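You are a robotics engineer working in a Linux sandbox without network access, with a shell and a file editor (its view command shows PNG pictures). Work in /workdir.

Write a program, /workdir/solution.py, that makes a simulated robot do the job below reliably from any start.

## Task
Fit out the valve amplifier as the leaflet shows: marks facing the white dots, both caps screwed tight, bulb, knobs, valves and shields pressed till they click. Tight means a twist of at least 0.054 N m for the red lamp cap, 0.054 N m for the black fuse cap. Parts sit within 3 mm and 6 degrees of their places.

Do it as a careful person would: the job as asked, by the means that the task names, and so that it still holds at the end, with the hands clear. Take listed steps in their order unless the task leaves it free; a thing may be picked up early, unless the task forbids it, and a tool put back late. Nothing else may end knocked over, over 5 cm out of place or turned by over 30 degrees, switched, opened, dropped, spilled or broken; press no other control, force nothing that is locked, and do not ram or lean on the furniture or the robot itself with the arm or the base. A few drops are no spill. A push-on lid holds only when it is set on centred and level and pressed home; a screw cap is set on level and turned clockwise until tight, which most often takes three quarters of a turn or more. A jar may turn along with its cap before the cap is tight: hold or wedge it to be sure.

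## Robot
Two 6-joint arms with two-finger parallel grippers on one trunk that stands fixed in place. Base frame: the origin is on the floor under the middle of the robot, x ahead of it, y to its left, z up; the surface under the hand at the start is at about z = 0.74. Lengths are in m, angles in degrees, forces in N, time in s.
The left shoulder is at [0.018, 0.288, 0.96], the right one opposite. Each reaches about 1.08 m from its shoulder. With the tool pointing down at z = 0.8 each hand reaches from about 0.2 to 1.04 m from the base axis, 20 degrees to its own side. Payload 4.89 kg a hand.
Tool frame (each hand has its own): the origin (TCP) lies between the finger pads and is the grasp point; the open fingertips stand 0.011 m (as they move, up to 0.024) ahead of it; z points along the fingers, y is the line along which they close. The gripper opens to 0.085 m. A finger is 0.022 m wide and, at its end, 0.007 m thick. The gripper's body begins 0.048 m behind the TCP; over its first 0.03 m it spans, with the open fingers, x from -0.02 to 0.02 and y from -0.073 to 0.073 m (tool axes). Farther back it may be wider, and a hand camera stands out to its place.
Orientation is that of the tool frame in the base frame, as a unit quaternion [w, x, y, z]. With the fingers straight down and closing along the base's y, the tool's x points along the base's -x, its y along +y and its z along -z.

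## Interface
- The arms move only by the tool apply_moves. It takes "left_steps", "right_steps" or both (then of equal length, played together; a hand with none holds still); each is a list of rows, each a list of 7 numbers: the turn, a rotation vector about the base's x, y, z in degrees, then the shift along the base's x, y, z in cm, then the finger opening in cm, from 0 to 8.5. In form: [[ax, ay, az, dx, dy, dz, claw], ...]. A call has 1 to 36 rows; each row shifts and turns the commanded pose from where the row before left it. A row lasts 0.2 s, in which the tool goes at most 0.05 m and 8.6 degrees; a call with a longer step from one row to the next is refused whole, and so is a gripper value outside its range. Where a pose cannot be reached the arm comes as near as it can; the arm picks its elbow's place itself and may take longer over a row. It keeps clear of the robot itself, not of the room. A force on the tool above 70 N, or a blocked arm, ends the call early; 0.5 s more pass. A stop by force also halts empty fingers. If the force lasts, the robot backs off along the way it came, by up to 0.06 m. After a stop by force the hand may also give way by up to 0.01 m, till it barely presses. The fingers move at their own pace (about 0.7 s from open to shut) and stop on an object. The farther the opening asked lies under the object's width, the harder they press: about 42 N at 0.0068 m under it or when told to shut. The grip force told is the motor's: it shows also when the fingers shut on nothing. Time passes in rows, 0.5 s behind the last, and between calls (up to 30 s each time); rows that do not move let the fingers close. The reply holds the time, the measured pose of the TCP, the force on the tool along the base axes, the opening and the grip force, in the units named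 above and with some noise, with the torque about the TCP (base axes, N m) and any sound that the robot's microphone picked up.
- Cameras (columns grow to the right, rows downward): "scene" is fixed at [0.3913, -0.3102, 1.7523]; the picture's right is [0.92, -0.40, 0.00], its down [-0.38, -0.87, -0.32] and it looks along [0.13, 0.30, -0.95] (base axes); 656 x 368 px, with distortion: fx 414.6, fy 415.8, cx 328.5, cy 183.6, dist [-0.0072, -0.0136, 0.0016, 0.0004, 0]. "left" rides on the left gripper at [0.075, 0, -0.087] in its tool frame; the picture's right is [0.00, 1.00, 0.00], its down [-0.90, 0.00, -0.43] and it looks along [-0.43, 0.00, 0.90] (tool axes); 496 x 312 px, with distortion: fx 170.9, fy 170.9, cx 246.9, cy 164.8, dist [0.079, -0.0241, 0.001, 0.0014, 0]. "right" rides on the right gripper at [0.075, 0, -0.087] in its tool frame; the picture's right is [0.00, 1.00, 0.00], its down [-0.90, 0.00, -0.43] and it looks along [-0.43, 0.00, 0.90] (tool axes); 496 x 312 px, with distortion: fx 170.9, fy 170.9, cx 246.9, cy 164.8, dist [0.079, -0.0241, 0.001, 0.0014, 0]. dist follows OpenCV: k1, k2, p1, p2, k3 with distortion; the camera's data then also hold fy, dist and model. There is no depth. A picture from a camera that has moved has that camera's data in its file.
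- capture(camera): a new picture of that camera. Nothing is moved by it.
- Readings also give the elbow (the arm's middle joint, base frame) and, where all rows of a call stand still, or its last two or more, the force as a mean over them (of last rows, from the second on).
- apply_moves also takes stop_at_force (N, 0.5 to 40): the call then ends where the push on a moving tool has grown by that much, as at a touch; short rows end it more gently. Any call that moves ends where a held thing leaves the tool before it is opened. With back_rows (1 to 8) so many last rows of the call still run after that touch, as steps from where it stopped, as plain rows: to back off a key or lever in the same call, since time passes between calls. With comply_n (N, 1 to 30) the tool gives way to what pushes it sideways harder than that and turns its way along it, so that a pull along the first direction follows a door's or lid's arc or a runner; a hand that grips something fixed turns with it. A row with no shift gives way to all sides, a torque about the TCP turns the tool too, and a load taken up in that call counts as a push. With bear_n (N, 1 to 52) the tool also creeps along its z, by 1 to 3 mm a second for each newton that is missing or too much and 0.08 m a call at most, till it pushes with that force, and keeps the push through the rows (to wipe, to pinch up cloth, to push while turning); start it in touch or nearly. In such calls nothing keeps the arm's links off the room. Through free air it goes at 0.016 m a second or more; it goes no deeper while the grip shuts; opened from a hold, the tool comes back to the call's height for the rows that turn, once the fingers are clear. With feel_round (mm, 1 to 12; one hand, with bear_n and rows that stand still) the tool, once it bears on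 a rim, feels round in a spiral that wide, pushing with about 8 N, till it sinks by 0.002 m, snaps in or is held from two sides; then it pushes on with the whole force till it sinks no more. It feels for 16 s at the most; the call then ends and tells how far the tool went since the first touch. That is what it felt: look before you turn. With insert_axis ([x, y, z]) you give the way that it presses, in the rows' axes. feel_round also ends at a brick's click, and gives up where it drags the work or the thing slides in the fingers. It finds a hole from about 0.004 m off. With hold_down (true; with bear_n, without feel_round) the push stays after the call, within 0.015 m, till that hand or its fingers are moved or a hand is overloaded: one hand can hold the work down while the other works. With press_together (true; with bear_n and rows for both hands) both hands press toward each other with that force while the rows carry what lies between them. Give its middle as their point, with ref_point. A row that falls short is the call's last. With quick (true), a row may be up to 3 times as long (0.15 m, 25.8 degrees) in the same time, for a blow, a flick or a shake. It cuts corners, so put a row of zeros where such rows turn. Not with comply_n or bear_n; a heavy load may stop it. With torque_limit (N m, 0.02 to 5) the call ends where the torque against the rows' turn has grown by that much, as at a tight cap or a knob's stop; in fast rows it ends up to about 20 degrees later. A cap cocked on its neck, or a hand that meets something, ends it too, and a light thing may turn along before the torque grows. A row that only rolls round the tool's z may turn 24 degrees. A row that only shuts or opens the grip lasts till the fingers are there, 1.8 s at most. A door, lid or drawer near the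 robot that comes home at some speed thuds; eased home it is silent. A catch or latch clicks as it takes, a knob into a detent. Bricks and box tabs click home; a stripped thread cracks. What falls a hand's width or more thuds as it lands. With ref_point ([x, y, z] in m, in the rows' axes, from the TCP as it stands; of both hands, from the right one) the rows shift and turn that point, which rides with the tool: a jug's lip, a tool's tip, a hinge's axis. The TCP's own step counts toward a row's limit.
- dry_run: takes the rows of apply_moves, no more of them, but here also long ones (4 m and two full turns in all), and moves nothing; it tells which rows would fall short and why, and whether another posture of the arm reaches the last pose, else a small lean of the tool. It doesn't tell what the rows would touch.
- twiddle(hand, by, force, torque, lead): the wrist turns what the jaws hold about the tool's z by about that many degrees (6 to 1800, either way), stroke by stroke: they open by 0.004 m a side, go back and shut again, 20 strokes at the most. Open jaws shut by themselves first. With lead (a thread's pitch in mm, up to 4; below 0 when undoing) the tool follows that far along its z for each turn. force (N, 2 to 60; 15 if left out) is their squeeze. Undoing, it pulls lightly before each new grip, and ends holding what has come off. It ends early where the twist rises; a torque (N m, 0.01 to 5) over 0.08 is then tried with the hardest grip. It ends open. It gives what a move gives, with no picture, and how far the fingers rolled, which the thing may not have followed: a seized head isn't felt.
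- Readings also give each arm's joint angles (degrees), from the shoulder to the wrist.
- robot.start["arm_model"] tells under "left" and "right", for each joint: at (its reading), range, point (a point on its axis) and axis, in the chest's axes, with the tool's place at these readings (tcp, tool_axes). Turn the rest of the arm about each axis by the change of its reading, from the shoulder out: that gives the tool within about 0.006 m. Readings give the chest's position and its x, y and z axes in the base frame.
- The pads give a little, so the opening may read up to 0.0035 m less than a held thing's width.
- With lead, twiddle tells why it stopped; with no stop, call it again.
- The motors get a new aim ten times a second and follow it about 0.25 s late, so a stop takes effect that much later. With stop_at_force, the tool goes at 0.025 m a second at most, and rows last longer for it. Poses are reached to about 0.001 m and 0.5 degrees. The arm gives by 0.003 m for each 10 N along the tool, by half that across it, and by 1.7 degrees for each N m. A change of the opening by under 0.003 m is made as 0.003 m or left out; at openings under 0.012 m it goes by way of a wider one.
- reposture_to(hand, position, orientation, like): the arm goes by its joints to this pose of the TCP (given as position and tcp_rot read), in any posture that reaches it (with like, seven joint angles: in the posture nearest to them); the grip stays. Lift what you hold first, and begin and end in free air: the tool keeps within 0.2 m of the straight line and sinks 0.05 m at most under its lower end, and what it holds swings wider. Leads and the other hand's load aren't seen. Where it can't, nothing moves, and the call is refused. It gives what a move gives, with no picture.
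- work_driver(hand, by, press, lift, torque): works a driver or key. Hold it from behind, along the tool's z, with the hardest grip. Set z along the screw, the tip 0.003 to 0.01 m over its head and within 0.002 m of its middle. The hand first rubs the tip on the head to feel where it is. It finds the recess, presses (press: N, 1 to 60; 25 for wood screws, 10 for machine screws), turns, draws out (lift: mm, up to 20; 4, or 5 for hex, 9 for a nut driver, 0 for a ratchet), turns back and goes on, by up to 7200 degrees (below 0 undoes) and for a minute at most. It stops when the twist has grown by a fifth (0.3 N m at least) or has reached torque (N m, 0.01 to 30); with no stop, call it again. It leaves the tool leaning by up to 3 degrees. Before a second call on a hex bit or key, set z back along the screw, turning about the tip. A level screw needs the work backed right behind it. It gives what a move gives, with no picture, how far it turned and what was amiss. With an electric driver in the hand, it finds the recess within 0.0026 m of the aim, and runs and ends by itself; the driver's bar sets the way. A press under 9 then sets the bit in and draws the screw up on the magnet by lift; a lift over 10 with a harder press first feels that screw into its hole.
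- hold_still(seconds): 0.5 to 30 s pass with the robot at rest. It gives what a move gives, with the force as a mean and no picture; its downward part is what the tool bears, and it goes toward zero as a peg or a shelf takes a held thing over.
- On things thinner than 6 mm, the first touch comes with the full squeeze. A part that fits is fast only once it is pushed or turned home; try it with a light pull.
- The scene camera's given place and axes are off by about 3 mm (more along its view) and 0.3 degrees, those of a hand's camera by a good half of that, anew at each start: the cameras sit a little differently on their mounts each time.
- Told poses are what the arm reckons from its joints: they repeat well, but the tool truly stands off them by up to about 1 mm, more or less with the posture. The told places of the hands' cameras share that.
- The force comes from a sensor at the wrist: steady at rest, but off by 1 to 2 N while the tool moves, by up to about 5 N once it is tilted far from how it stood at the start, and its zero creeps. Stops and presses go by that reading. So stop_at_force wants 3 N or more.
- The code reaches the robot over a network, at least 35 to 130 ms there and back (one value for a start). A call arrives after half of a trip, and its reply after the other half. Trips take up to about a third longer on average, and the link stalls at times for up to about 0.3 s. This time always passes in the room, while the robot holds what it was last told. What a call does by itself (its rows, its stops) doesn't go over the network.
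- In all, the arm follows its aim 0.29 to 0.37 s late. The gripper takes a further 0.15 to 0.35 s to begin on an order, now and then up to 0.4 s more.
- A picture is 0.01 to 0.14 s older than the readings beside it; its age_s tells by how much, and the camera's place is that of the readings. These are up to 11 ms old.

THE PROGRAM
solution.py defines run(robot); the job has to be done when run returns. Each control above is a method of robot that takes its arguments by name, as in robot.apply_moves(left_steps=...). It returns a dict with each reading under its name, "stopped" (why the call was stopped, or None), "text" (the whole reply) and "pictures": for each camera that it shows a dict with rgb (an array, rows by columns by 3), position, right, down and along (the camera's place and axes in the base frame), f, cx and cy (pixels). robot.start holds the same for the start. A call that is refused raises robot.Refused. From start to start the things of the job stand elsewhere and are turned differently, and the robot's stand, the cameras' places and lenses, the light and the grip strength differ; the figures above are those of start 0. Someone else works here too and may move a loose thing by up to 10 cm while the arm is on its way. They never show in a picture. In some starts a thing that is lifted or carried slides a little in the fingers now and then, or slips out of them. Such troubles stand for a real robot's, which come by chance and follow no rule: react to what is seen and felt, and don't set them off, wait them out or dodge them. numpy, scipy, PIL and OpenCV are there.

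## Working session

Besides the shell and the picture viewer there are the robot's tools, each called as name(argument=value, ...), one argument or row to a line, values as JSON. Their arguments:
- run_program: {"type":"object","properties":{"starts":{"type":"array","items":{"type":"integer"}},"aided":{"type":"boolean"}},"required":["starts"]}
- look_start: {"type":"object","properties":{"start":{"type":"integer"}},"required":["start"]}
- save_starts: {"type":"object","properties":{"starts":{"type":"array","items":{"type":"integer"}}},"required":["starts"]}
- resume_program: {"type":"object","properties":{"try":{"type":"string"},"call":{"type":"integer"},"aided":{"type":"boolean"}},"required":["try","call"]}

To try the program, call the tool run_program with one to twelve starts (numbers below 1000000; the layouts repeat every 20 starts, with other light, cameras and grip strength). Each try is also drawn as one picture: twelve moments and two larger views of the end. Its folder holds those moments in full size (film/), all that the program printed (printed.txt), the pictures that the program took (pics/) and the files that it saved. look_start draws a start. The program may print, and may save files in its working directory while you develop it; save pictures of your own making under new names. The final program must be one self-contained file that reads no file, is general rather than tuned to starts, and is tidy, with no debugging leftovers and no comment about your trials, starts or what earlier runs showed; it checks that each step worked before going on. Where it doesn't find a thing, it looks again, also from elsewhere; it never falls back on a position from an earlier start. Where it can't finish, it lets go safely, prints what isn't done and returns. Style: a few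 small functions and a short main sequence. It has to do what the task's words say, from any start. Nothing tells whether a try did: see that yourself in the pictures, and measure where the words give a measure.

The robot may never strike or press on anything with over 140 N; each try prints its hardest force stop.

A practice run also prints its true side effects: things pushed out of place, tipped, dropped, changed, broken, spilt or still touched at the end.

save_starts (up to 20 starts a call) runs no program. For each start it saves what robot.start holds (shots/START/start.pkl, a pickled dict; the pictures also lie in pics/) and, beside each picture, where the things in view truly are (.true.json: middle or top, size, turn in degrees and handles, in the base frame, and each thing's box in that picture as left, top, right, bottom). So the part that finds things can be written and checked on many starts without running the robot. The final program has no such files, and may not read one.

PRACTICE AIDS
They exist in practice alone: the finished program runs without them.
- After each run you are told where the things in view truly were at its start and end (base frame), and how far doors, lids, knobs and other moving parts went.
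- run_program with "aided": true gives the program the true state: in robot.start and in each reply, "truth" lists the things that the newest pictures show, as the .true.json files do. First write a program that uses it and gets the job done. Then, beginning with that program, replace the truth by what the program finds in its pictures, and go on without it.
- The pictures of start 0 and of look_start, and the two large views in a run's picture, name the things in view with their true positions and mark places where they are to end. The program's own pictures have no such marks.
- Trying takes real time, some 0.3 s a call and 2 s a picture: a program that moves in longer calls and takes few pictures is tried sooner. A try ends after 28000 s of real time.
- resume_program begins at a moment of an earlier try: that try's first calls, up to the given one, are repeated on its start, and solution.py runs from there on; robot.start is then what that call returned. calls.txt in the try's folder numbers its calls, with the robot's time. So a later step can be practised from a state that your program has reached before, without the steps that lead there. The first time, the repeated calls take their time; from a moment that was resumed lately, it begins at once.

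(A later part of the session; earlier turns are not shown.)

```bash
cd /workdir && cat src/4_find.py src/5_hands.py
```

```text
# ---------------------------------------------------------------- finding the amplifier

def find_panel(view):
    """The amplifier's rough place by its red panel, and how well that matches."""
    best = (-1, None)
    pattern = np.pad(np.ones((19, 100), np.float32) / 1900, 7, constant_values=-1 / 1862)
    for yaw in range(-40, 41, 2):
        frame = Frame(0.6, 0, yaw)
        u, v = np.arange(-0.3, 0.3, 0.003), np.arange(-0.5, 0.5, 0.003)
        rgb, = view.sample(frame.point(u[:, None], v), view.rgb)
        redness = np.clip(rgb @ np.float32([1, -2, 1]) / (rgb.sum(-1) + 30) / 0.15, 0, 1)
        _, score, _, (column, row) = cv2.minMaxLoc(cv2.matchTemplate(redness, pattern, cv2.TM_CCORR))
        if score > best[0]:
            best = (score, Frame(*frame.point(u[row + 16] + 0.0573, v[column + 56] + 0.0015)[:2], yaw))
    return best


def find_dots(view, amp, reach):
    """The white dots near where they are expected, as (number, pixel)."""
    step, near = 0.0004, 12
    offsets = np.arange(-round(reach / step) - 20, round(reach / step) + 21) * step
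    patches, answers = [amp.point(u + offsets[:, None], v + offsets) for u, v in DOTS], []
    for patch in patches:
        rgb, free = view.sample(patch, view.rgb, view.free)
        white = cv2.GaussianBlur(rgb.min(-1), (0, 0), 2.5)
        spot = white - np.max([np.roll(white, way, (0, 1)) + np.roll(white, np.negative(way), (0, 1))
                               for way in ((0, 10), (7, 7), (10, 0), (7, -7))], 0) / 2
        answers.append(np.where(cv2.erode(free, np.ones((25, 25))) > 0.99, spot, 0))
    together = sum(answer.clip(0, 30) for answer in answers)[20:-20, 20:-20]
    row, column = np.add(peak(cv2.GaussianBlur(together, (0, 0), 2)), 20)
    close = np.s_[row - near:row + near + 1, column - near:column + near + 1]
    found = []
    for number, (patch, answer) in enumerate(zip(patches, answers)):
        weight = (answer[close] - 0.6 * answer[close].max()).clip(0)
        if answer[close].max() > 8 and weight[1:-1, 1:-1].sum() > 0.97 * weight.sum():
            found.append((number, view.project(np.tensordot(weight, patch[close]) / weight.sum())))
    return found


def fit_dots(views, amp, reach, mount=()):
    """The amplifier's place from the dots in some views; given a mount, that is fitted too."""
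    dots = [find_dots(view, amp, reach) for view in views]
    if sum(map(len, dots)) < 5 * len(views):
        raise Trouble("the white dots are not seen")

    def errors(x):
        places = Frame(*x[:3]).point(*np.transpose(DOTS))
        for view in views if len(mount) else []:
            view.remount(x[3:])
        gaps = [view.project(places[number]) - pixel for view, found in zip(views, dots) for number, pixel in found]
        return np.concatenate([*gaps, 50 * (x[3:] - mount)])

    x = least_squares(errors, [*amp, *mount], loss="cauchy", f_scale=0.3, x_scale="jac").x
    return Frame(*x[:3]), x[3:]


def find_amplifier(bench):
    for x, y in ((0.5, 0.03), (0.5, 0.25), (0.5, -0.25), (0.62, 0.1), (0.62, -0.1)):
        view = bench.look_from(np.array([x, y, TABLE + 0.42]), [0])
        score, amp = find_panel(view) if view else (0, None)
        if score > 0.2:
            bench.amp = amp
            return
    raise Trouble("the amplifier is not found")


def calibrate(bench, arm):
    """Finds how an arm's camera sits on it, and where that arm has the amplifier."""
    amp = bench.amp
    spots = [(-0.08, 0, 0.22, 0), (-0.06, 0.07, 0.2, 0), (-0.06, -0.07, 0.2, 0),
             (-0.03, -0.09, 0.21, 85), (-0.03, 0.09, 0.21, -85)]
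    views = [bench.look_from(amp.point(u, v, DECK + z), [amp.yaw + yaw], arms=[arm]) for u, v, z, yaw in spots]
    views = [view for view in views if view]
    amp, _ = fit_dots(views[:1], amp, 0.06)
    for _ in range(3):
        amp, arm.mount = fit_dots(views, amp, 0.006, arm.mount)
    bench.amp = arm.amp = amp


def amplifier_stays(bench):
    """Whether the white dots still show where the amplifier was found."""
    amp = bench.worker.amp
    view = bench.look_from(amp.point(-0.03, 0, DECK + 0.225), amp.yaw + np.array([0, 45, -45]), [bench.worker])
    bench.deck_view = bench.deck_view or view
    dots = find_dots(view, amp, 0.006) if view else []
    gaps = [np.linalg.norm(view.project(amp.point(*DOTS[number])) - pixel) for number, pixel in dots]
    return len(gaps) >= 4 and np.percentile(gaps, 70) < 1


def find_leaflet(views, amp):
    """The leaflet's foot is the long edge from mat to white behind the amplifier."""
    u, v, found = np.arange(0.13, 0.27, 0.002), np.arange(-0.4, 0.4, 0.004), []
    for frame in (amp._replace(yaw=amp.yaw + turn) for turn in range(-8, 9)):
        points = frame.point(u[:, None], v, TABLE)
        light, free = np.stack([view.sample(points, np.log(view.rgb[..., 1] + 12), view.free) for view in views], 1)
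        weight = free[:, 4:] * free[:, :-4] * (np.linalg.norm(points[2:-2] - [[[view.at]] for view in views], axis=-1) ** -4)
        edge = ((light[:, 4:] - light[:, :-4]).clip(-0.3, 0.3) * weight).sum(0) / (weight.sum(0) + 1)
        edge = cv2.blur(edge, (105, 3))
        row, column = peak(edge)
        found.append((edge.max(), Frame(*points[row + 2, column, :2], frame.yaw)))
    return max(found)[1]


# ---------------------------------------------------------------- finding the parts

def standing(kind, place, fit):
    foot = TABLE + {FUSE: 0.005, SMALL: 0.012}.get(kind, 0.0075)
    return Part(kind, at_height(place, foot + kind.length / 2), 0, 90, fit)


def holes(bench):
    """The fuse and the valves as they would stand in each hole of their block and rack."""
    found = [standing(FUSE, middle + way * level(angle)[:2], 0.65)
             for middle, angle in bench.plan.pieces(0.08, 0.03) for way in (0.02, -0.02)]
    for middle, angle in bench.plan.pieces(0.18, 0.1):
        inward = level(angle + 90)[:2] * np.sign(level(angle + 90)[:2] @ (bench.amp[:2] - middle))
        found += [standing(kind, middle + side * inward + way * level(angle)[:2], 0.65) for way in (-0.06, 0, 0.06)
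                  for kind, side in ((SMALL, -0.025), (POWER, 0.025), (RECTIFIER, 0.025))]
    return found


def find_top(view, table, part):
    """How well a standing part's top shows as a disc of metal with wood round it, and the part where it does best."""
    places, radius = halved(window(part.middle, 0.035)), part.kind.width / 2
    tone, = view.sample(at_height(places, part.point(part.kind.length - radius / 2)[2]), tones_of(view, table))
    metal = ((tone[..., 2] + 0.28) / 0.17).clip(0, 1) * ((tone[..., 0] + 0.35) / 0.3).clip(0, 1)
    inner, outer = (disc(size).astype(np.float32) for size in (900 * radius, 1000 * radius + 4))
    top, both = cv2.filter2D(metal, -1, inner), cv2.filter2D(metal, -1, outer)
    fits = top / inner.sum() - (both - top) / (outer.sum() - inner.sum())
    fits *= np.linalg.norm(places - part.middle[:2], axis=-1) < 0.01
    weights = (fits - 0.85 * fits.max()).clip(0) + 1e-9
    return fits.max(), standing(part.kind, np.tensordot(weights, places) / weights.sum(), 0.95)


def oriented(bench, view, part):
    """A part with the heading that its outline does not tell. A dropped knob that shows no mark is upside down."""
    laid, backward = bench.laid, False
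    if part.kind in KNOBS and abs(part.pitch) == 90 and not part.on_deck:
        mark = find_mark(view, part._replace(pitch=90))
        return part._replace(heading=mark or 0, pitch=-90 if mark is None and part.kind in bench.dropped else 90)
    if part.kind is SMALL and part.pitch == 0:
        backward = like_getter(view, part, -1) > like_getter(view, part, 1)
    if laid and part.kind is laid.kind and part.kind in (SHIELD, FUSE_CAP) and part.distance(laid.middle) < 0.05:
        backward = abs(wrap(part.heading - laid.heading)) > 90
    return part._replace(heading=wrap(part.heading + 180 * backward))


def inspect(bench, part, arm=None, reach=0.07):
    """Looks at a part from close above, and puts right what is known of it and its neighbours."""
    view = bench.look_down(part.middle, arm)
    if not view:
        return bench.remove(part)
    if part.in_wood:
        rivals = [other for other in bench.candidates if other.in_wood and other.overlaps(part)]
        score, best = max((find_top(view, bench.table, other) for other in [part, *rivals]), key=lambda found: found[0])
        bench.candidates = [other for other in bench.candidates if not (other.in_wood and other.overlaps(part))]
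        bench.candidates += [best] if score > 0.35 else []
    bench.take_in([view], part.middle, reach)
    bench.watched = arm or view.arm, part.middle
    bench.parts = [oriented(bench, view, other) if bench.watcher(other) else other for other in bench.parts]


def search_deck(bench, kind):
    """Looks whether a part has come to lie on the amplifier, by what has changed in the picture of it."""
    before, amp = bench.deck_view, bench.amp
    bench.travel(before.arm, before.pose)
    places = amp.point(np.arange(-0.12, 0.11, 0.001)[:, None], np.arange(-0.18, 0.18, 0.001), DECK + kind.height + 0.001)
    (old, old_free), (new, new_free) = (view.sample(places, np.log(view.rgb + 12), view.free)
                                        for view in (before, before.arm.look()))
    new -= np.median(new - old, (0, 1))
    change = np.maximum(new - cv2.dilate(old, disc(1)), cv2.erode(old, disc(1)) - new).max(-1) * (old_free * new_free > 0.99)
    count, labels = cv2.connectedComponents(cv2.morphologyEx(np.uint8(change > 0.3), cv2.MORPH_CLOSE, disc(2)))
    bench.candidates = [part for part in bench.candidates if not part.on_deck]
    for blob in (places[labels == label] for label in range(1, count)):
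        middle = blob.mean(0)
        u, v = (values[cell(middle)] for values in amp.map())
        if len(blob) > 1e6 * kind.radius * kind.length and abs(u) < 0.083 and abs(v) < 0.144:
            bench.candidates.append(Part(kind, middle, heading(np.linalg.eigh(np.cov(blob.T))[1][:, -1]), kind.pitch, 0.99))
    bench.parts, bench.watched = assign(bench.candidates, bench.wanted()), None


def survey(bench, shift=0.0):
    """Looks over the whole table, and closely at what is doubtful."""
    amp, views = bench.amp, []
    for v in np.arange(0.3 + shift, -0.31 - shift, -0.2):
        for u, yaws in ((-0.19, [0]), (-0.03, [0]), (0.14, [0, *(-np.copysign([60, 100, 140], v))])):
            views.append(bench.look_from(amp.point(u + shift / 2, v, TABLE + 0.26), amp.yaw + np.array(yaws)))
    views, seen = [view for view in views if view], []
    bench.candidates, bench.leaflet = [], find_leaflet(views, amp)
    bench.take_in(views, amp.point(0, 0), 0.5)
    bench.candidates += holes(bench)
    bench.parts = assign(bench.candidates, bench.wanted())
    for _ in range(14):
        for part in bench.parts:
            if part.fit < 0.7 and (part.in_wood or all(part.distance(place) > 0.01 for place in seen)):
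                seen.append(part.middle)
                inspect(bench, part)
                break
    bench.candidates = [part for part in bench.candidates if not part.in_wood or part.fit > 0.7]
    bench.parts = assign(bench.candidates, bench.wanted())


def get_ready(bench):
    bench.deck_view = None
    find_amplifier(bench)
    for arm in bench.arms:
        calibrate(bench, arm)
    survey(bench)


# ---------------------------------------------------------------- picking up

class Grasp(NamedTuple):
    """A part as it rests, and the pose in which an arm takes it with fingers that close to a width."""
    arm: Arm
    part: Part
    pose: Pose
    width: float
    opening: float

    def in_tool(self, points):
        return (points - self.pose.at) @ self.pose.axes

    @property
    def foot(self):
        return self.in_tool(self.part.point(0))

    def moved(self, place, angle):
        """The same grasp of the part at rest in another place. One that has toppled is tipped over on the way."""
        part, pose = self.part, self.pose
        tipped = part.toppled and pose.tilt > 40
        laid = at_rest(part.kind, place, angle, part.kind.pitch if tipped else part.pitch)
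        pose = Pose(laid.middle + 0.004 * tipped * UP, pose.yaw + angle - part.heading, pose.tilt - 75 * tipped, pose.lean)
        return self._replace(part=laid, pose=pose.carrying(self.in_tool(part.middle)))


def fingers_at(tips, width, *angles):
    return Pose(tips, *angles).carrying([0, 0, fingertip(width)])


def across(part, length, spare, turn, *angles):
    """Fingers on both sides of a part, with their lowest corner just over the ground and well below its middle.

    Turned askew, they bring a lying part into line as they close.
    """
    kind, aim = part.kind, Pose(part.point(length), part.heading + turn, *angles)
    sine, cosine = np.abs(level(90 - turn * (abs(part.pitch) < 90))[:2])
    opening = (2 * kind.radius + 0.022 * sine) / cosine + spare
    down, (along, aside) = aim._replace(tilt=0).axes[:, 2], np.abs(aim.axes[2, :2])
    for ground in DECK + np.array([0.002, 0.0072, 0.0124]) if part.on_deck else [TABLE]:
        depth = aim.at[2] - ground - 0.0006 - aside * (opening / 2 + 0.008)
        tips = aim.at + (0.011 * along - depth) / down[2] * down
        if depth > 0.0023 and opening < WIDE:
            yield fingers_at(tips, kind.width, *aim[1:]), kind.width, opening


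def ways_to_fit(part, spare):
    """Poses, widths and openings of the grasps in which a part can be stood on its foot."""
    kind = part.kind
    if abs(part.pitch) == 90:
        tips = part.point(kind.hold if kind.length < 0.05 else kind.length - 0.024)
        for tilt, yaw in product((0, 8, 15, -15, 24), sorted(wrap(part.heading + 22.5 + np.arange(0, 360, 45)), key=abs)):
            yield fingers_at(tips + abs(tilt) / 10000 * UP, kind.width, yaw, tilt), kind.width, kind.width + 0.001 + spare
        return
    for shift, tilt in product([0, -0.004, 0.004] if kind.length > 0.05 else [0], (45, 52, 38)):
        yield from across(part, kind.hold + shift, spare, 0, tilt)


def ways_to_shift(part, spare):
    """Poses, widths and openings of the grasps in which a part can be put down elsewhere, the plainest first."""
    kind = part.kind
    for turn, tilt in product(range(0, 360, 45) if abs(part.pitch) == 90 else [0], (45, 52)) if part.toppled else ():
        yield from across(part, 0.6 * kind.length, spare, turn, tilt)
    if abs(part.pitch) == 90:
        yield from [] if part.in_wood else ways_to_fit(part, spare)
        return
    shifts = [0, 0.12, -0.12, 0.24, -0.24] if kind.length > 0.05 else [0]
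    ways = product((0, 7, 14, -14, 25, -25), (0, 4, -4, 9, -9, 15, -15, 22, -22), shifts, (0, 180))
    for tilt, lean, shift, turn in sorted(ways, key=lambda way: np.abs(way) @ [1, 2, 50, 0]):
        yield from across(part, kind.length * (0.5 + shift), spare, turn, tilt, lean)
    ways = product((0, 7, 14), np.arange(-0.008, 0.009, 0.002), (0, 5, -5, 10, -10), (90, -90)) if kind.length < 0.06 else ()
    for tilt, aside, skew, turn in sorted(ways, key=lambda way: np.abs(way) @ [1, 2000, 1, 0]):
        if abs(aside) + abs(np.radians(skew)) * kind.length / 2 < 0.0085:
            tips = part.middle + (0.001 + tilt / 5000 - kind.height) * UP + aside * level(part.heading + 90)
            yield fingers_at(tips, kind.length, part.heading + turn + skew, tilt), kind.length, kind.length + spare
    ways = product((15, -15, 30, -30, 40, -40, 50, -50), (0, 14), (0, 4, -4, 8, -8), (0, 180)) if kind.length > 0.06 else ()
    for skew, tilt, lean, turn in ways:
        yield from across(part, kind.length / 2, spare, turn + skew, tilt, lean)


def seat_pose(grasp, seat, obstacles):
    """The pose that has a grasped part at home in its seat, or None."""
    amp, part = grasp.arm.amp, grasp.part
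    tilt = grasp.pose.tilt + part.pitch - 90
    turns = [grasp.pose.yaw - part.heading] if part.kind in KNOBS else [0, 15, -15, 30, -30, 50, -50]
    poses = [Pose(amp.point(seat.u, seat.v, seat.home), amp.yaw + turn, tilt).carrying(grasp.foot) for turn in turns]
    return next(iter(obstacles.free(grasp.arm, poses, grasp.width + 0.008)), None)


def find_grasp(bench, part, care, seat=None):
    """A grasp with so much spare opening and margin; given a seat, one that reaches it too."""
    spare, margin = care
    around, at_seat = Obstacles(bench.heights(part), margin), seat and Obstacles(bench.heights(part, seat), 0.002)
    watcher = bench.watcher(part)
    for arm in sorted(bench.arms, key=lambda arm: (arm is not watcher, np.linalg.norm(arm.base - part.middle))):
        for way in (ways_to_fit if seat else ways_to_shift)(part, spare):
            grasp = Grasp(arm, part, *way)
            if around.free(arm, [grasp.pose], grasp.opening) and (not seat or seat_pose(grasp, seat, at_seat)):
                return grasp
    return None


def pick_up(bench, grasp):
    arm, part, pose = grasp[:3]
    arm.opening = grasp.opening
    bench.travel(arm, pose.raised(0.045))
    arm.settle(pose.raised(0.045))
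    if not arm.move(pose.raised(0.004), step=0.005, stop_at_force=6):
        arm.move(pose)
        arm.settle(pose)
        arm.grip(grasp.width - 0.007)
        shift = (arm.pose.at - pose.at) @ pose.axes * [1, 0, 1] @ pose.axes.T
        arm.held = grasp._replace(pose=pose._replace(at=pose.at + shift, tilt=arm.pose.tilt))
    if not arm.holds:
        arm.held = None
        arm.grip(grasp.opening)
        arm.move(pose.raised(0.045), step=0.01)
        bench.missed.append(part)
        inspect(bench, part, arm, 0.11)
        raise Trouble(f"the fingers did not find the {part.kind.name}")
    bench.remove(part)
    arm.move(arm.pose.raised(0.03), step=0.01)
    check_hold(arm)


def check_hold(arm):
    if not arm.holds:
        raise Trouble(f"the {arm.held.part.kind.name} has left the fingers")


def let_go(arm, rise=0.04):
    arm.grip(arm.width + 0.008)
    arm.held = None
    arm.move(arm.pose.raised(rise), step=0.015)


def lay_aside(bench, arm):
    """Puts the part in the hand down in the open, turned so that it can be taken up for its seat."""
    held, heights = arm.held, bench.heights()
    seat = next(seat for seat in SEATS if seat.kind is held.part.kind and seat not in bench.loaded)
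    clearance = CELL * cv2.distanceTransform(bench.table * (heights < TABLE + 0.001), cv2.DIST_L2, 3)
    merit = clearance.clip(0, 0.06) - 0.05 * np.linalg.norm(PLACES - bench.amp.point(-0.15, 0)[:2], axis=-1)
    around = Obstacles(heights, 0.006)
    for _ in range(25):
        place = PLACES[peak(merit)]
        merit[np.linalg.norm(PLACES - place, axis=-1) < 0.025] = -1
        for angle in (180, 135, -135, 90, -90, 45, -45):
            laid = held.moved(place, angle)
            if (clearance[cell(laid.part.point(np.linspace(0, laid.part.kind.length, 9)))].min() > laid.part.kind.radius + 0.012
                    and around.free(arm, [laid.pose], held.opening)
                    and (held.part.toppled or find_grasp(bench, laid.part, ROOMY, seat))):
                bench.travel(arm, laid.pose.raised(0.04))
                if not arm.move(laid.pose.raised(0.008), step=0.005, stop_at_force=6):
                    arm.lower(0.016, 3)
                let_go(arm)
                bench.laid = laid.part
                return inspect(bench, laid.part, arm)
    raise Trouble("there is no room on the mat")


def ways_to_nudge(part):
    """A lying part's shift, and where the shut fingertips start and end that roll it aside or push it along."""
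    kind, along, side = part.kind, level(part.heading), level(part.heading + 90)
    top = part.point(0.35 * kind.length if kind is POWER else kind.length / 2) + kind.radius * UP
    for shift in (0.006 * side, -0.006 * side):
        yield shift, top, top + 2 * shift
    for way, length, aside in product((along, -along), (0.03, 0.06, 0.1), (0, 0.004, -0.004, 0.008, -0.008)):
        behind = part.middle - (kind.length / 2 + 0.015) * way + aside * side + (0.003 - kind.height) * UP
        yield length * way, behind, behind + (length + 0.006) * way


def find_nudge(bench, part):
    """The nudge that wins a part the most room for the least way: the arm, the shift, and the first and last pose."""
    heights, radius = bench.heights(part), part.kind.radius
    obstacles = Obstacles(heights, 0.002)
    floor = bench.table * (heights < part.middle[2] - 0.002) * (heights > part.middle[2] - radius - 0.003)
    gaps = (CELL * cv2.distanceTransform(floor, cv2.DIST_L2, 3) - radius).clip(None, 0.03)
    body = part.point(np.linspace(radius / 2, part.kind.length - radius / 2, 12))
    now = gaps[cell(body)]

    def merit(shift):
        passed = gaps[cell(body + np.linspace(0, 1, 12)[:, None, None] * shift)]
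        return (passed[-1] - now).mean() - 0.05 * np.linalg.norm(shift) if passed.min() > min(now.min(), 0) - 0.003 else -1

    for shift, *tips in sorted(ways_to_nudge(part), key=lambda way: -merit(way[0])):
        for arm in sorted(bench.arms, key=lambda arm: np.linalg.norm(arm.base - part.middle)):
            for turn, tilt in product((0, 180, 90, -90, 45, -45, 135, -135), (0, 10)) if merit(shift) > 0 else ():
                poses = [fingers_at(point, 0, heading(shift) + turn, tilt) for point in np.linspace(*tips, 6)]
                if len(obstacles.free(arm, poses, 0)) == len(poses):
                    return arm, shift, poses[0], poses[-1]
    return None


def nudge(bench, part):
    """Gets a lying part out from what it lies against."""
    found = abs(part.pitch) < 90 and find_nudge(bench, part)
    if not found:
        bench.missed.append(part)
        inspect(bench, part)
        raise Trouble(f"the {part.kind.name} is out of reach")
    arm, shift, start, end = found
    arm.opening = 0
    bench.travel(arm, start.raised(0.03))
    arm.settle(start.raised(0.03))
    if np.linalg.norm(shift) < 0.01:
        arm.lower(0.036, 3)
        arm.rows([[0, 0, 0, *(shift / 5)]] * 10 + [np.zeros(6)] * 3, bear_n=3)
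    elif not arm.move(start, step=0.002, stop_at_force=4):
        arm.move(end, step=0.003, stop_at_force=5)
    arm.move(arm.pose.raised(0.03), step=0.002)
    inspect(bench, part._replace(middle=part.middle + shift), arm, 0.11)


ROOMY, CLOSE, TIGHT = (0.014, 0.004), (0.008, 0.002), (0.005, 0)


def choose_grasp(bench, parts, seat):
    """The best grasp of any of some parts, and whether it leads straight to the seat."""
    for care, direct in ((ROOMY, True), (CLOSE, True), (ROOMY, False), (CLOSE, False), (TIGHT, True), (TIGHT, False)):
        for part in parts:
            awkward = part.toppled or part.on_deck or bench.misses(part) and not part.in_wood
            grasp = not (direct and awkward) and find_grasp(bench, part, care, direct and seat)
            if grasp:
                return grasp, direct
    for other in bench.parts:
        if other.kind is not seat.kind and any(other.overlaps(part, 1.5) for part in parts):
            grasp = find_grasp(bench, other, CLOSE)
            if grasp:
                return grasp, False
    return None, False


def fetch(bench, seat, surveys):
    """Brings a part for a seat into a hand, shifting it or its neighbours first where it must. Returns that arm."""
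    for _ in range(16):
        parts = [part for part in bench.parts if part.kind is seat.kind and (part.fit > 0.7 or not surveys)]
        parts = [part for part in parts if part.on_deck] or parts
        parts.sort(key=lambda part: (not bench.watcher(part), -part.fit))
        if not parts:
            if not surveys:
                break
            survey(bench, surveys.pop())
            continue
        grasp, direct = choose_grasp(bench, parts, seat)
        part = grasp.part if grasp else parts[0]
        if not bench.watcher(part) or grasp and grasp.arm is not bench.watcher(part):
            inspect(bench, part, grasp and grasp.arm)
        elif not grasp:
            nudge(bench, part)
            if part.on_deck:
                search_deck(bench, part.kind)
        else:
            pick_up(bench, grasp)
            if direct:
                return grasp.arm
            lay_aside(bench, grasp.arm)
    raise Trouble(f"no {seat.kind.name} could be picked up")
```

```bash
cd /workdir && cat src/6_job.py; echo ------; cat t15.py; echo ------; cat solution.py; echo -----; cat wrap.py
```

```text
# ---------------------------------------------------------------- fitting

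def foot_height(arm):
    return (arm.pose.at + arm.axes @ arm.held.foot)[2]


def feel_length(arm, seat, above):
    """Touches a socket's rim with the valve in the hand, to learn how far that reaches out of the fingers."""
    arm.move(above._replace(at=above.at + 0.004 * above.axes[:, 1]))
    touched = arm.lower(0.012)
    error, part = foot_height(arm) - seat.clear, arm.held.part
    arm.move(arm.pose.raised(0.004))
    if not touched or abs(error) > 0.005:
        raise Trouble(f"the {seat.kind.name} has slid in the fingers")
    arm.held = arm.held._replace(part=part._replace(middle=part.middle - error * part.axis))
    return above.raised(error)


def set_in(bench, arm, seat):
    """Lowers the part in the hand into its seat, feeling round for the hole if need be."""
    home, part, name = seat_pose(arm.held, seat, Obstacles(bench.heights(seat=seat), 0)), arm.held.part, seat.kind.name
    if not home:
        raise Trouble(f"the {name} cannot reach its seat")
    above = home.raised(seat.clear - seat.home + 0.005)
    bench.travel(arm, above.raised(0.02))
    check_hold(arm)
    if arm.move(above, step=0.005, stop_at_force=6):
        raise Trouble(f"the {name} has slid in the fingers")
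    if seat.kind in (SMALL, POWER, RECTIFIER):
        above = feel_length(arm, seat, above)
        arm.move(above)
    arm.settle(above)
    arm.clicked = False
    arm.lower(foot_height(arm) - seat.home + 0.002)
    if seat.kind in (SHIELD, FUSE_CAP) and foot_height(arm) > seat.clear - 0.007:
        arm.held = arm.held._replace(part=part._replace(heading=part.heading + 180))
        raise Trouble(f"the {name} is the wrong way round")
    arm.bear(seat.push)
    for spiral in (3, 5):
        if foot_height(arm) > seat.inside and not arm.clicked:
            arm.bear(seat.push, feel_round=spiral)
    check_hold(arm)
    lowest = seat.home - (0.0005 if seat.finish is screw_tight else 0.005)
    if not arm.clicked and not lowest < foot_height(arm) < seat.inside:
        raise Trouble(f"the {name} does not go in")
    bench.loaded.append(seat)


def go_over(bench, arm, seat, tips, opening, turns=(0, 45, -45, 90, -90)):
    """Brings a hand upright over a seat with its fingertips at a height. Returns the arm that could."""
    if arm.held:
        let_go(arm)
    obstacles = Obstacles(bench.heights(seat=seat), 0.002)
    for arm in sorted(bench.arms, key=lambda other: other is not arm):
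        poses = [fingers_at(arm.amp.point(seat.u, seat.v, tips), opening, arm.amp.yaw + turn) for turn in turns]
        for pose in obstacles.free(arm, poses, opening):
            arm.opening, arm.clicked = opening, False
            bench.travel(arm, pose.raised(0.03))
            arm.settle(pose.raised(0.03))
            if arm.move(pose, step=0.005, stop_at_force=6):
                raise Trouble(f"the fingers met something over the {seat.kind.name}")
            arm.settle(pose)
            return arm
    raise Trouble(f"the seat of the {seat.kind.name} is out of reach")


def take_hold(bench, arm, seat):
    """Shuts the fingers on the part that should stand in a seat."""
    arm.grip(seat.kind.width - 0.007)
    if arm.width < seat.kind.width - 0.004:
        bench.loaded.remove(seat)
        raise Trouble(f"the {seat.kind.name} is not in its seat")


def touch_top(bench, arm, seat):
    """Puts shut fingertips on the part in a seat. Returns the arm."""
    top = seat.home + seat.kind.length
    arm = go_over(bench, arm, seat, top + seat.inside - seat.home + 0.005, 0)
    if not arm.lower(arm.tips - top + 0.006):
        bench.loaded.remove(seat)
        raise Trouble(f"the {seat.kind.name} is not in its seat")
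    return arm


def check_height(arm, seat):
    proud = arm.tips - seat.home - seat.kind.length
    arm.move(arm.pose.raised(0.02))
    if proud > 0.0015:
        raise Trouble(f"the {seat.kind.name} stands {1000 * proud:.0f} mm too high")


def check_seated(bench, arm, seat):
    check_height(touch_top(bench, arm, seat), seat)


def press_till_click(arm):
    for force in (15, 22, 30, 38):
        if not arm.clicked:
            arm.bear(force)


def press_on_top(bench, arm, seat):
    if not arm.clicked:
        arm = touch_top(bench, arm, seat)
        press_till_click(arm)
        check_height(arm, seat)
        if not arm.clicked:
            raise Trouble(f"the {seat.kind.name} did not click")


def press_in_hand(bench, arm, seat):
    """Presses home the part in the hand. One that does not click is kept hold of, to be taken out again."""
    if arm.held:
        press_till_click(arm)
        if not arm.clicked:
            bench.loaded.remove(seat)
            raise Trouble(f"the {seat.kind.name} did not click")
        let_go(arm)


def press_and_point(bench, arm, seat):
    """Presses a knob home, looks at its mark and turns that to the dot if need be."""
    kind = seat.kind
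    press_in_hand(bench, arm, seat)
    for _ in range(3):
        view = bench.look_down(arm.amp.point(seat.u, seat.v), arm)
        mark = view and find_mark(view, Part(kind, view.arm.amp.point(seat.u, seat.v, seat.home + kind.length / 2), 0, 90))
        if mark is None:
            raise Trouble(f"the mark of the {kind.name} is not seen")
        error = wrap(mark - arm.amp.yaw)
        if abs(error) < 3.5:
            return
        flats = sorted(wrap(error + 22.5 + np.arange(0, 360, 45)), key=lambda turn: abs(turn - error / 2))
        arm = go_over(bench, arm, seat, seat.home + kind.hold + 0.002, kind.width + 0.009, flats)
        take_hold(bench, arm, seat)
        arm.turn_to(arm.pose.yaw - error)
        let_go(arm)
    raise Trouble(f"the {kind.name} does not point at its dot")


def twist(arm, torque):
    """Screws on the cap between the fingers. Tells whether it goes no farther under a torque."""
    for _ in range(4):
        reply = arm.call("twiddle", hand=arm.side, by=1300, force=15, torque=torque, lead=1)
        arm.opening = arm.width
        if "rose to the torque" in reply["text"] and reply["fingers rolled"] < 6:
            return True
    return False


def screw_tight(bench, arm, seat):
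    """Screws a cap down gently, feels that it is down, and only then tightens it."""
    for torque in (0.07, 0.1):
        arm = go_over(bench, arm, seat, seat.home + seat.kind.length - 0.012, seat.kind.width + 0.012)
        tight = twist(arm, torque)
        arm.move(arm.pose.raised(0.03), step=0.01)
        check_seated(bench, arm, seat)
    if not tight:
        raise Trouble(f"the {seat.kind.name} does not come tight")


def find_stripe(view, seat):
    """The heading of the white stripe on the base of the valve in a socket, if the camera sees it."""
    foot = view.arm.amp.point(seat.u, seat.v)
    angles = heading(view.at - foot) + np.arange(-80, 81.0)
    points = foot + 0.016 * level(angles) + np.linspace(0.025, 0.042, 12)[:, None, None] * UP
    white = np.median(view.sample(points, np.log(view.rgb.min(-1) + 12))[0], 0)
    ridge = white[16:-16] - np.maximum(white[:-32], white[32:])
    if ridge.max() < 0.35 or not 15 < ridge.argmax() < len(ridge) - 16:
        return None
    return np.average(angles[16:-16], weights=(ridge - 0.5 * ridge.max()).clip(0))


def seek_stripe(bench, arm, seat):
    """Takes the camera round a valve till it sees the stripe. One that it does not see is taken to be at the back."""
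    for side in arm.amp.yaw + np.array([0, 60, 120, -60, -120, 180]):
        eye = arm.amp.point(seat.u, seat.v, DECK + 0.23) - 0.115 * level(side)
        view = bench.look_from(eye, side + np.array([0, 30, -30]), [arm])
        stripe = view and find_stripe(view, seat)
        if stripe is not None:
            return stripe
    return arm.amp.yaw


def key_and_press(bench, arm, seat):
    """Turns a valve that stands loosely in its socket till its stripe faces the dot, and presses it home."""
    kind = seat.kind
    if arm.held:
        let_go(arm)
    if not amplifier_stays(bench):
        get_ready(bench)
    stripe = seek_stripe(bench, arm, seat)
    turns = stripe + 180 - arm.amp.yaw + np.array([0, 12, -12, 25, -25, 50, -50])
    arm = go_over(bench, arm, seat, seat.home + kind.length - 0.019, kind.width + 0.009, turns)
    take_hold(bench, arm, seat)
    for _ in range(4):
        arm.turn_to(arm.pose.yaw + arm.amp.yaw + 180 - stripe)
        stripe = find_stripe(arm.look(), seat)
        error = 180 if stripe is None else abs(wrap(arm.amp.yaw + 180 - stripe))
        if not 1.5 < error < 180:
            break
    if error > 2.5 or abs(wrap(arm.pose.yaw - arm.amp.yaw)) > 30:
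        raise Trouble(f"the stripe of the {kind.name} does not face its dot yet")
    press_till_click(arm)
    let_go(arm)
    if not arm.clicked:
        raise Trouble(f"the {kind.name} did not click")


# ---------------------------------------------------------------- the job

class Seat(NamedTuple):
    """A part's place. Its foot is free above clear, has entered below inside and ends at home."""
    kind: Kind
    u: float
    v: float
    clear: float
    inside: float
    home: float
    push: float
    finish: Callable

    def shares_place(self, other):
        return (self.u, self.v) == (other.u, other.v)


def seats(kind, u, vs, heights, push, finish):
    return [Seat(kind, u, v, *(DECK + height / 1000 for height in heights), push, finish) for v in vs]


SEATS = [
    *seats(FUSE, -0.056, [-0.128], (18.2, 12, 0), 5, check_seated),
    *seats(BULB, -0.056, [-0.085], (10.7, 7, 0), 6, press_on_top),
    *seats(FUSE_CAP, -0.056, [-0.128], (32, 20, 13), 5, screw_tight),
    *seats(LAMP_CAP, -0.056, [-0.085], (27, 9.7, 4.5), 5, screw_tight),
    *seats(CREAM_KNOB, -0.056, [0.126, -0.042], (15, 9, 2.7), 10, press_and_point),
    *seats(BLACK_KNOB, -0.056, [0.084, 0.042, 0], (15, 9, 2.7), 10, press_and_point),
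    *seats(SMALL, 0, [0.124, 0.078, 0.032], (7, 5, 0.7), 17, press_in_hand),
    *seats(SHIELD, 0, [0.124, 0.078, 0.032], (54, 4.5, 0), 6, press_in_hand),
    *seats(RECTIFIER, 0, [-0.124], (12.2, 10, 0), 13, key_and_press),
    *seats(POWER, 0, [-0.071, -0.02], (12.2, 10, 0), 13, key_and_press),
]


def recover(bench, seat):
    """Gets the hands empty and clear after a step that went wrong, and looks for what fell."""
    fallen = None
    for arm in bench.arms:
        loose = arm.held and seat not in bench.loaded
        if loose and arm.holds:
            arm.move(arm.pose.raised(0.03), step=0.01)
            lay_aside(bench, arm)
        elif loose:
            fallen = at_rest(arm.held.part.kind, arm.pose.at, 0, arm.held.part.kind.pitch)
            bench.dropped.append(fallen.kind)
        if arm.held or arm.width > arm.opening + 0.002:
            let_go(arm)
    if bench.deck_view and seat not in bench.loaded:
        search_deck(bench, fallen.kind if fallen else seat.kind)
    if fallen:
        inspect(bench, fallen, reach=0.11)


def attempt(bench, step, *arguments):
    """Tells whether a step went through, and says why if not."""
    try:
        step(bench, *arguments)
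        return True
    except (Trouble, ValueError, cv2.error, bench.arms[0].robot.Refused) as trouble:
        print(f"Trouble: {trouble}")
        return False


def fit(bench, seat, surveys):
    recover(bench, seat)
    if not amplifier_stays(bench):
        get_ready(bench)
    if seat not in bench.loaded:
        bench.worker = fetch(bench, seat, surveys)
        set_in(bench, bench.worker, seat)
    seat.finish(bench, bench.worker, seat)


def see_to(bench, seat):
    """Fits one part, with several attempts. Tells whether it worked."""
    surveys, bench.deck_view = [0.1, 0.05, 0.0], None
    done = any(attempt(bench, fit, seat, surveys) for _ in range(8))
    attempt(bench, recover, seat)
    return done


def stand_clear(bench):
    for arm in bench.arms:
        bench.travel(arm, arm.home)


def run(robot):
    bench, undone = Bench(robot), []
    ready = any(attempt(bench, get_ready) for _ in range(3))
    for seat in SEATS:
        if not ready or any(map(seat.shares_place, undone)) or not see_to(bench, seat):
            undone.append(seat)
    attempt(bench, stand_clear)
    print("Not done: " + ", ".join(seat.kind.name for seat in undone) if undone else "The amplifier is fitted out.")
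------
from t1 import *
R={}
for f in sorted(glob.glob(f'runs/02[678]_start*/insp*.pkl')+glob.glob(f'runs/02[012]_start*3/insp*.pkl')):
    d=lv(f); a=Part(K[d['asked'][0]],*d['asked'][1:])
    if not a.in_wood: continue
    t=[t for t in d['truth'] if np.hypot(*(t['centre']-a.middle)[:2])<.012 and t['tilt']<5]
    r=[find_top(d['v'],np.ones(CELLS),standing(k,a.middle[:2],1)) for k in ((POWER,RECTIFIER) if a.kind.length>.06 else [a.kind])]
    R.setdefault((a.kind.length>.06 or a.kind.name,t[0]['name'] if t else None),[]).append([round(float(x[0]),2) for x in r]+([round(1e3*max(r,key=lambda x:x[0])[1].distance(t[0]['centre']),1)] if t else []))
for k,v in R.items(): print(k,len(v),v if len(v)<14 else np.percentile(v,[0,50,90,100],axis=0).T.tolist())
------
import sys; sys.path.insert(0,'/workdir')
import dev, sol, numpy as np
from sol import *
def run(robot):
    spy=dev.instrument(sol,robot); S=sol; b=Bench(spy); S.get_ready(b)
    H=[h for h in holes(b) if h.kind is POWER]; print([h.middle.round(3) for h in H]); put=[]
    for seat,h in ((SEATS[15],H[0]),(SEATS[16],H[2]),(SEATS[16],H[1])):
        arm=S.fetch(b,seat,[]); g=arm.held
        u,v=(h.middle[:2]-b.amp[:2])
        o=Obstacles(b.heights(),0.002); tilt=g.pose.tilt+g.part.pitch-90
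        poses=o.free(arm,[Pose(at_height(h.middle[:2],TABLE+.012),y,tilt).carrying(g.foot) for y in (0,30,-30,60,-60,90,-90)],.04)
        if not poses: print('no pose'); S.lay_aside(b,arm); continue
        home=poses[0]; b.travel(arm,home.raised(.03)); arm.settle(home.raised(.03)); arm.lower(.04); arm.bear(5,feel_round=4); print(seat.kind.name,foot_height(arm)); let_go(arm,.06)
        p=standing(seat.kind,h.middle[:2],.95); put.append(p); b.candidates.append(p._replace(fit=.1)); b.parts=[q for q in b.parts if not q.in_wood or q.kind is FUSE]
        v=b.look_down(h.middle); print([(t['name'],np.round(t['centre'],4),t['tilt']) for t in spy.truth if np.hypot(*(np.array(t['centre'])-h.middle)[:2])<.03])
    S.stand_clear(b); print('MARK',spy.n)
    b.plan=Plan(); b.candidates=[]; b.parts=[]; b.clutter[:]=TABLE+.12; S.get_ready(b)
    print([(p.kind.name,p.middle.round(3),round(p.fit,2)) for p in b.parts if p.kind.length>.07 or p.in_wood])
    for s in SEATS[15:]: print(S.see_to(b,s))
    S.stand_clear(b)
-----
import sys; sys.path.insert(0,'/workdir')
import dev, sol
def run(robot):
    sol.run(dev.instrument(sol,robot))
```

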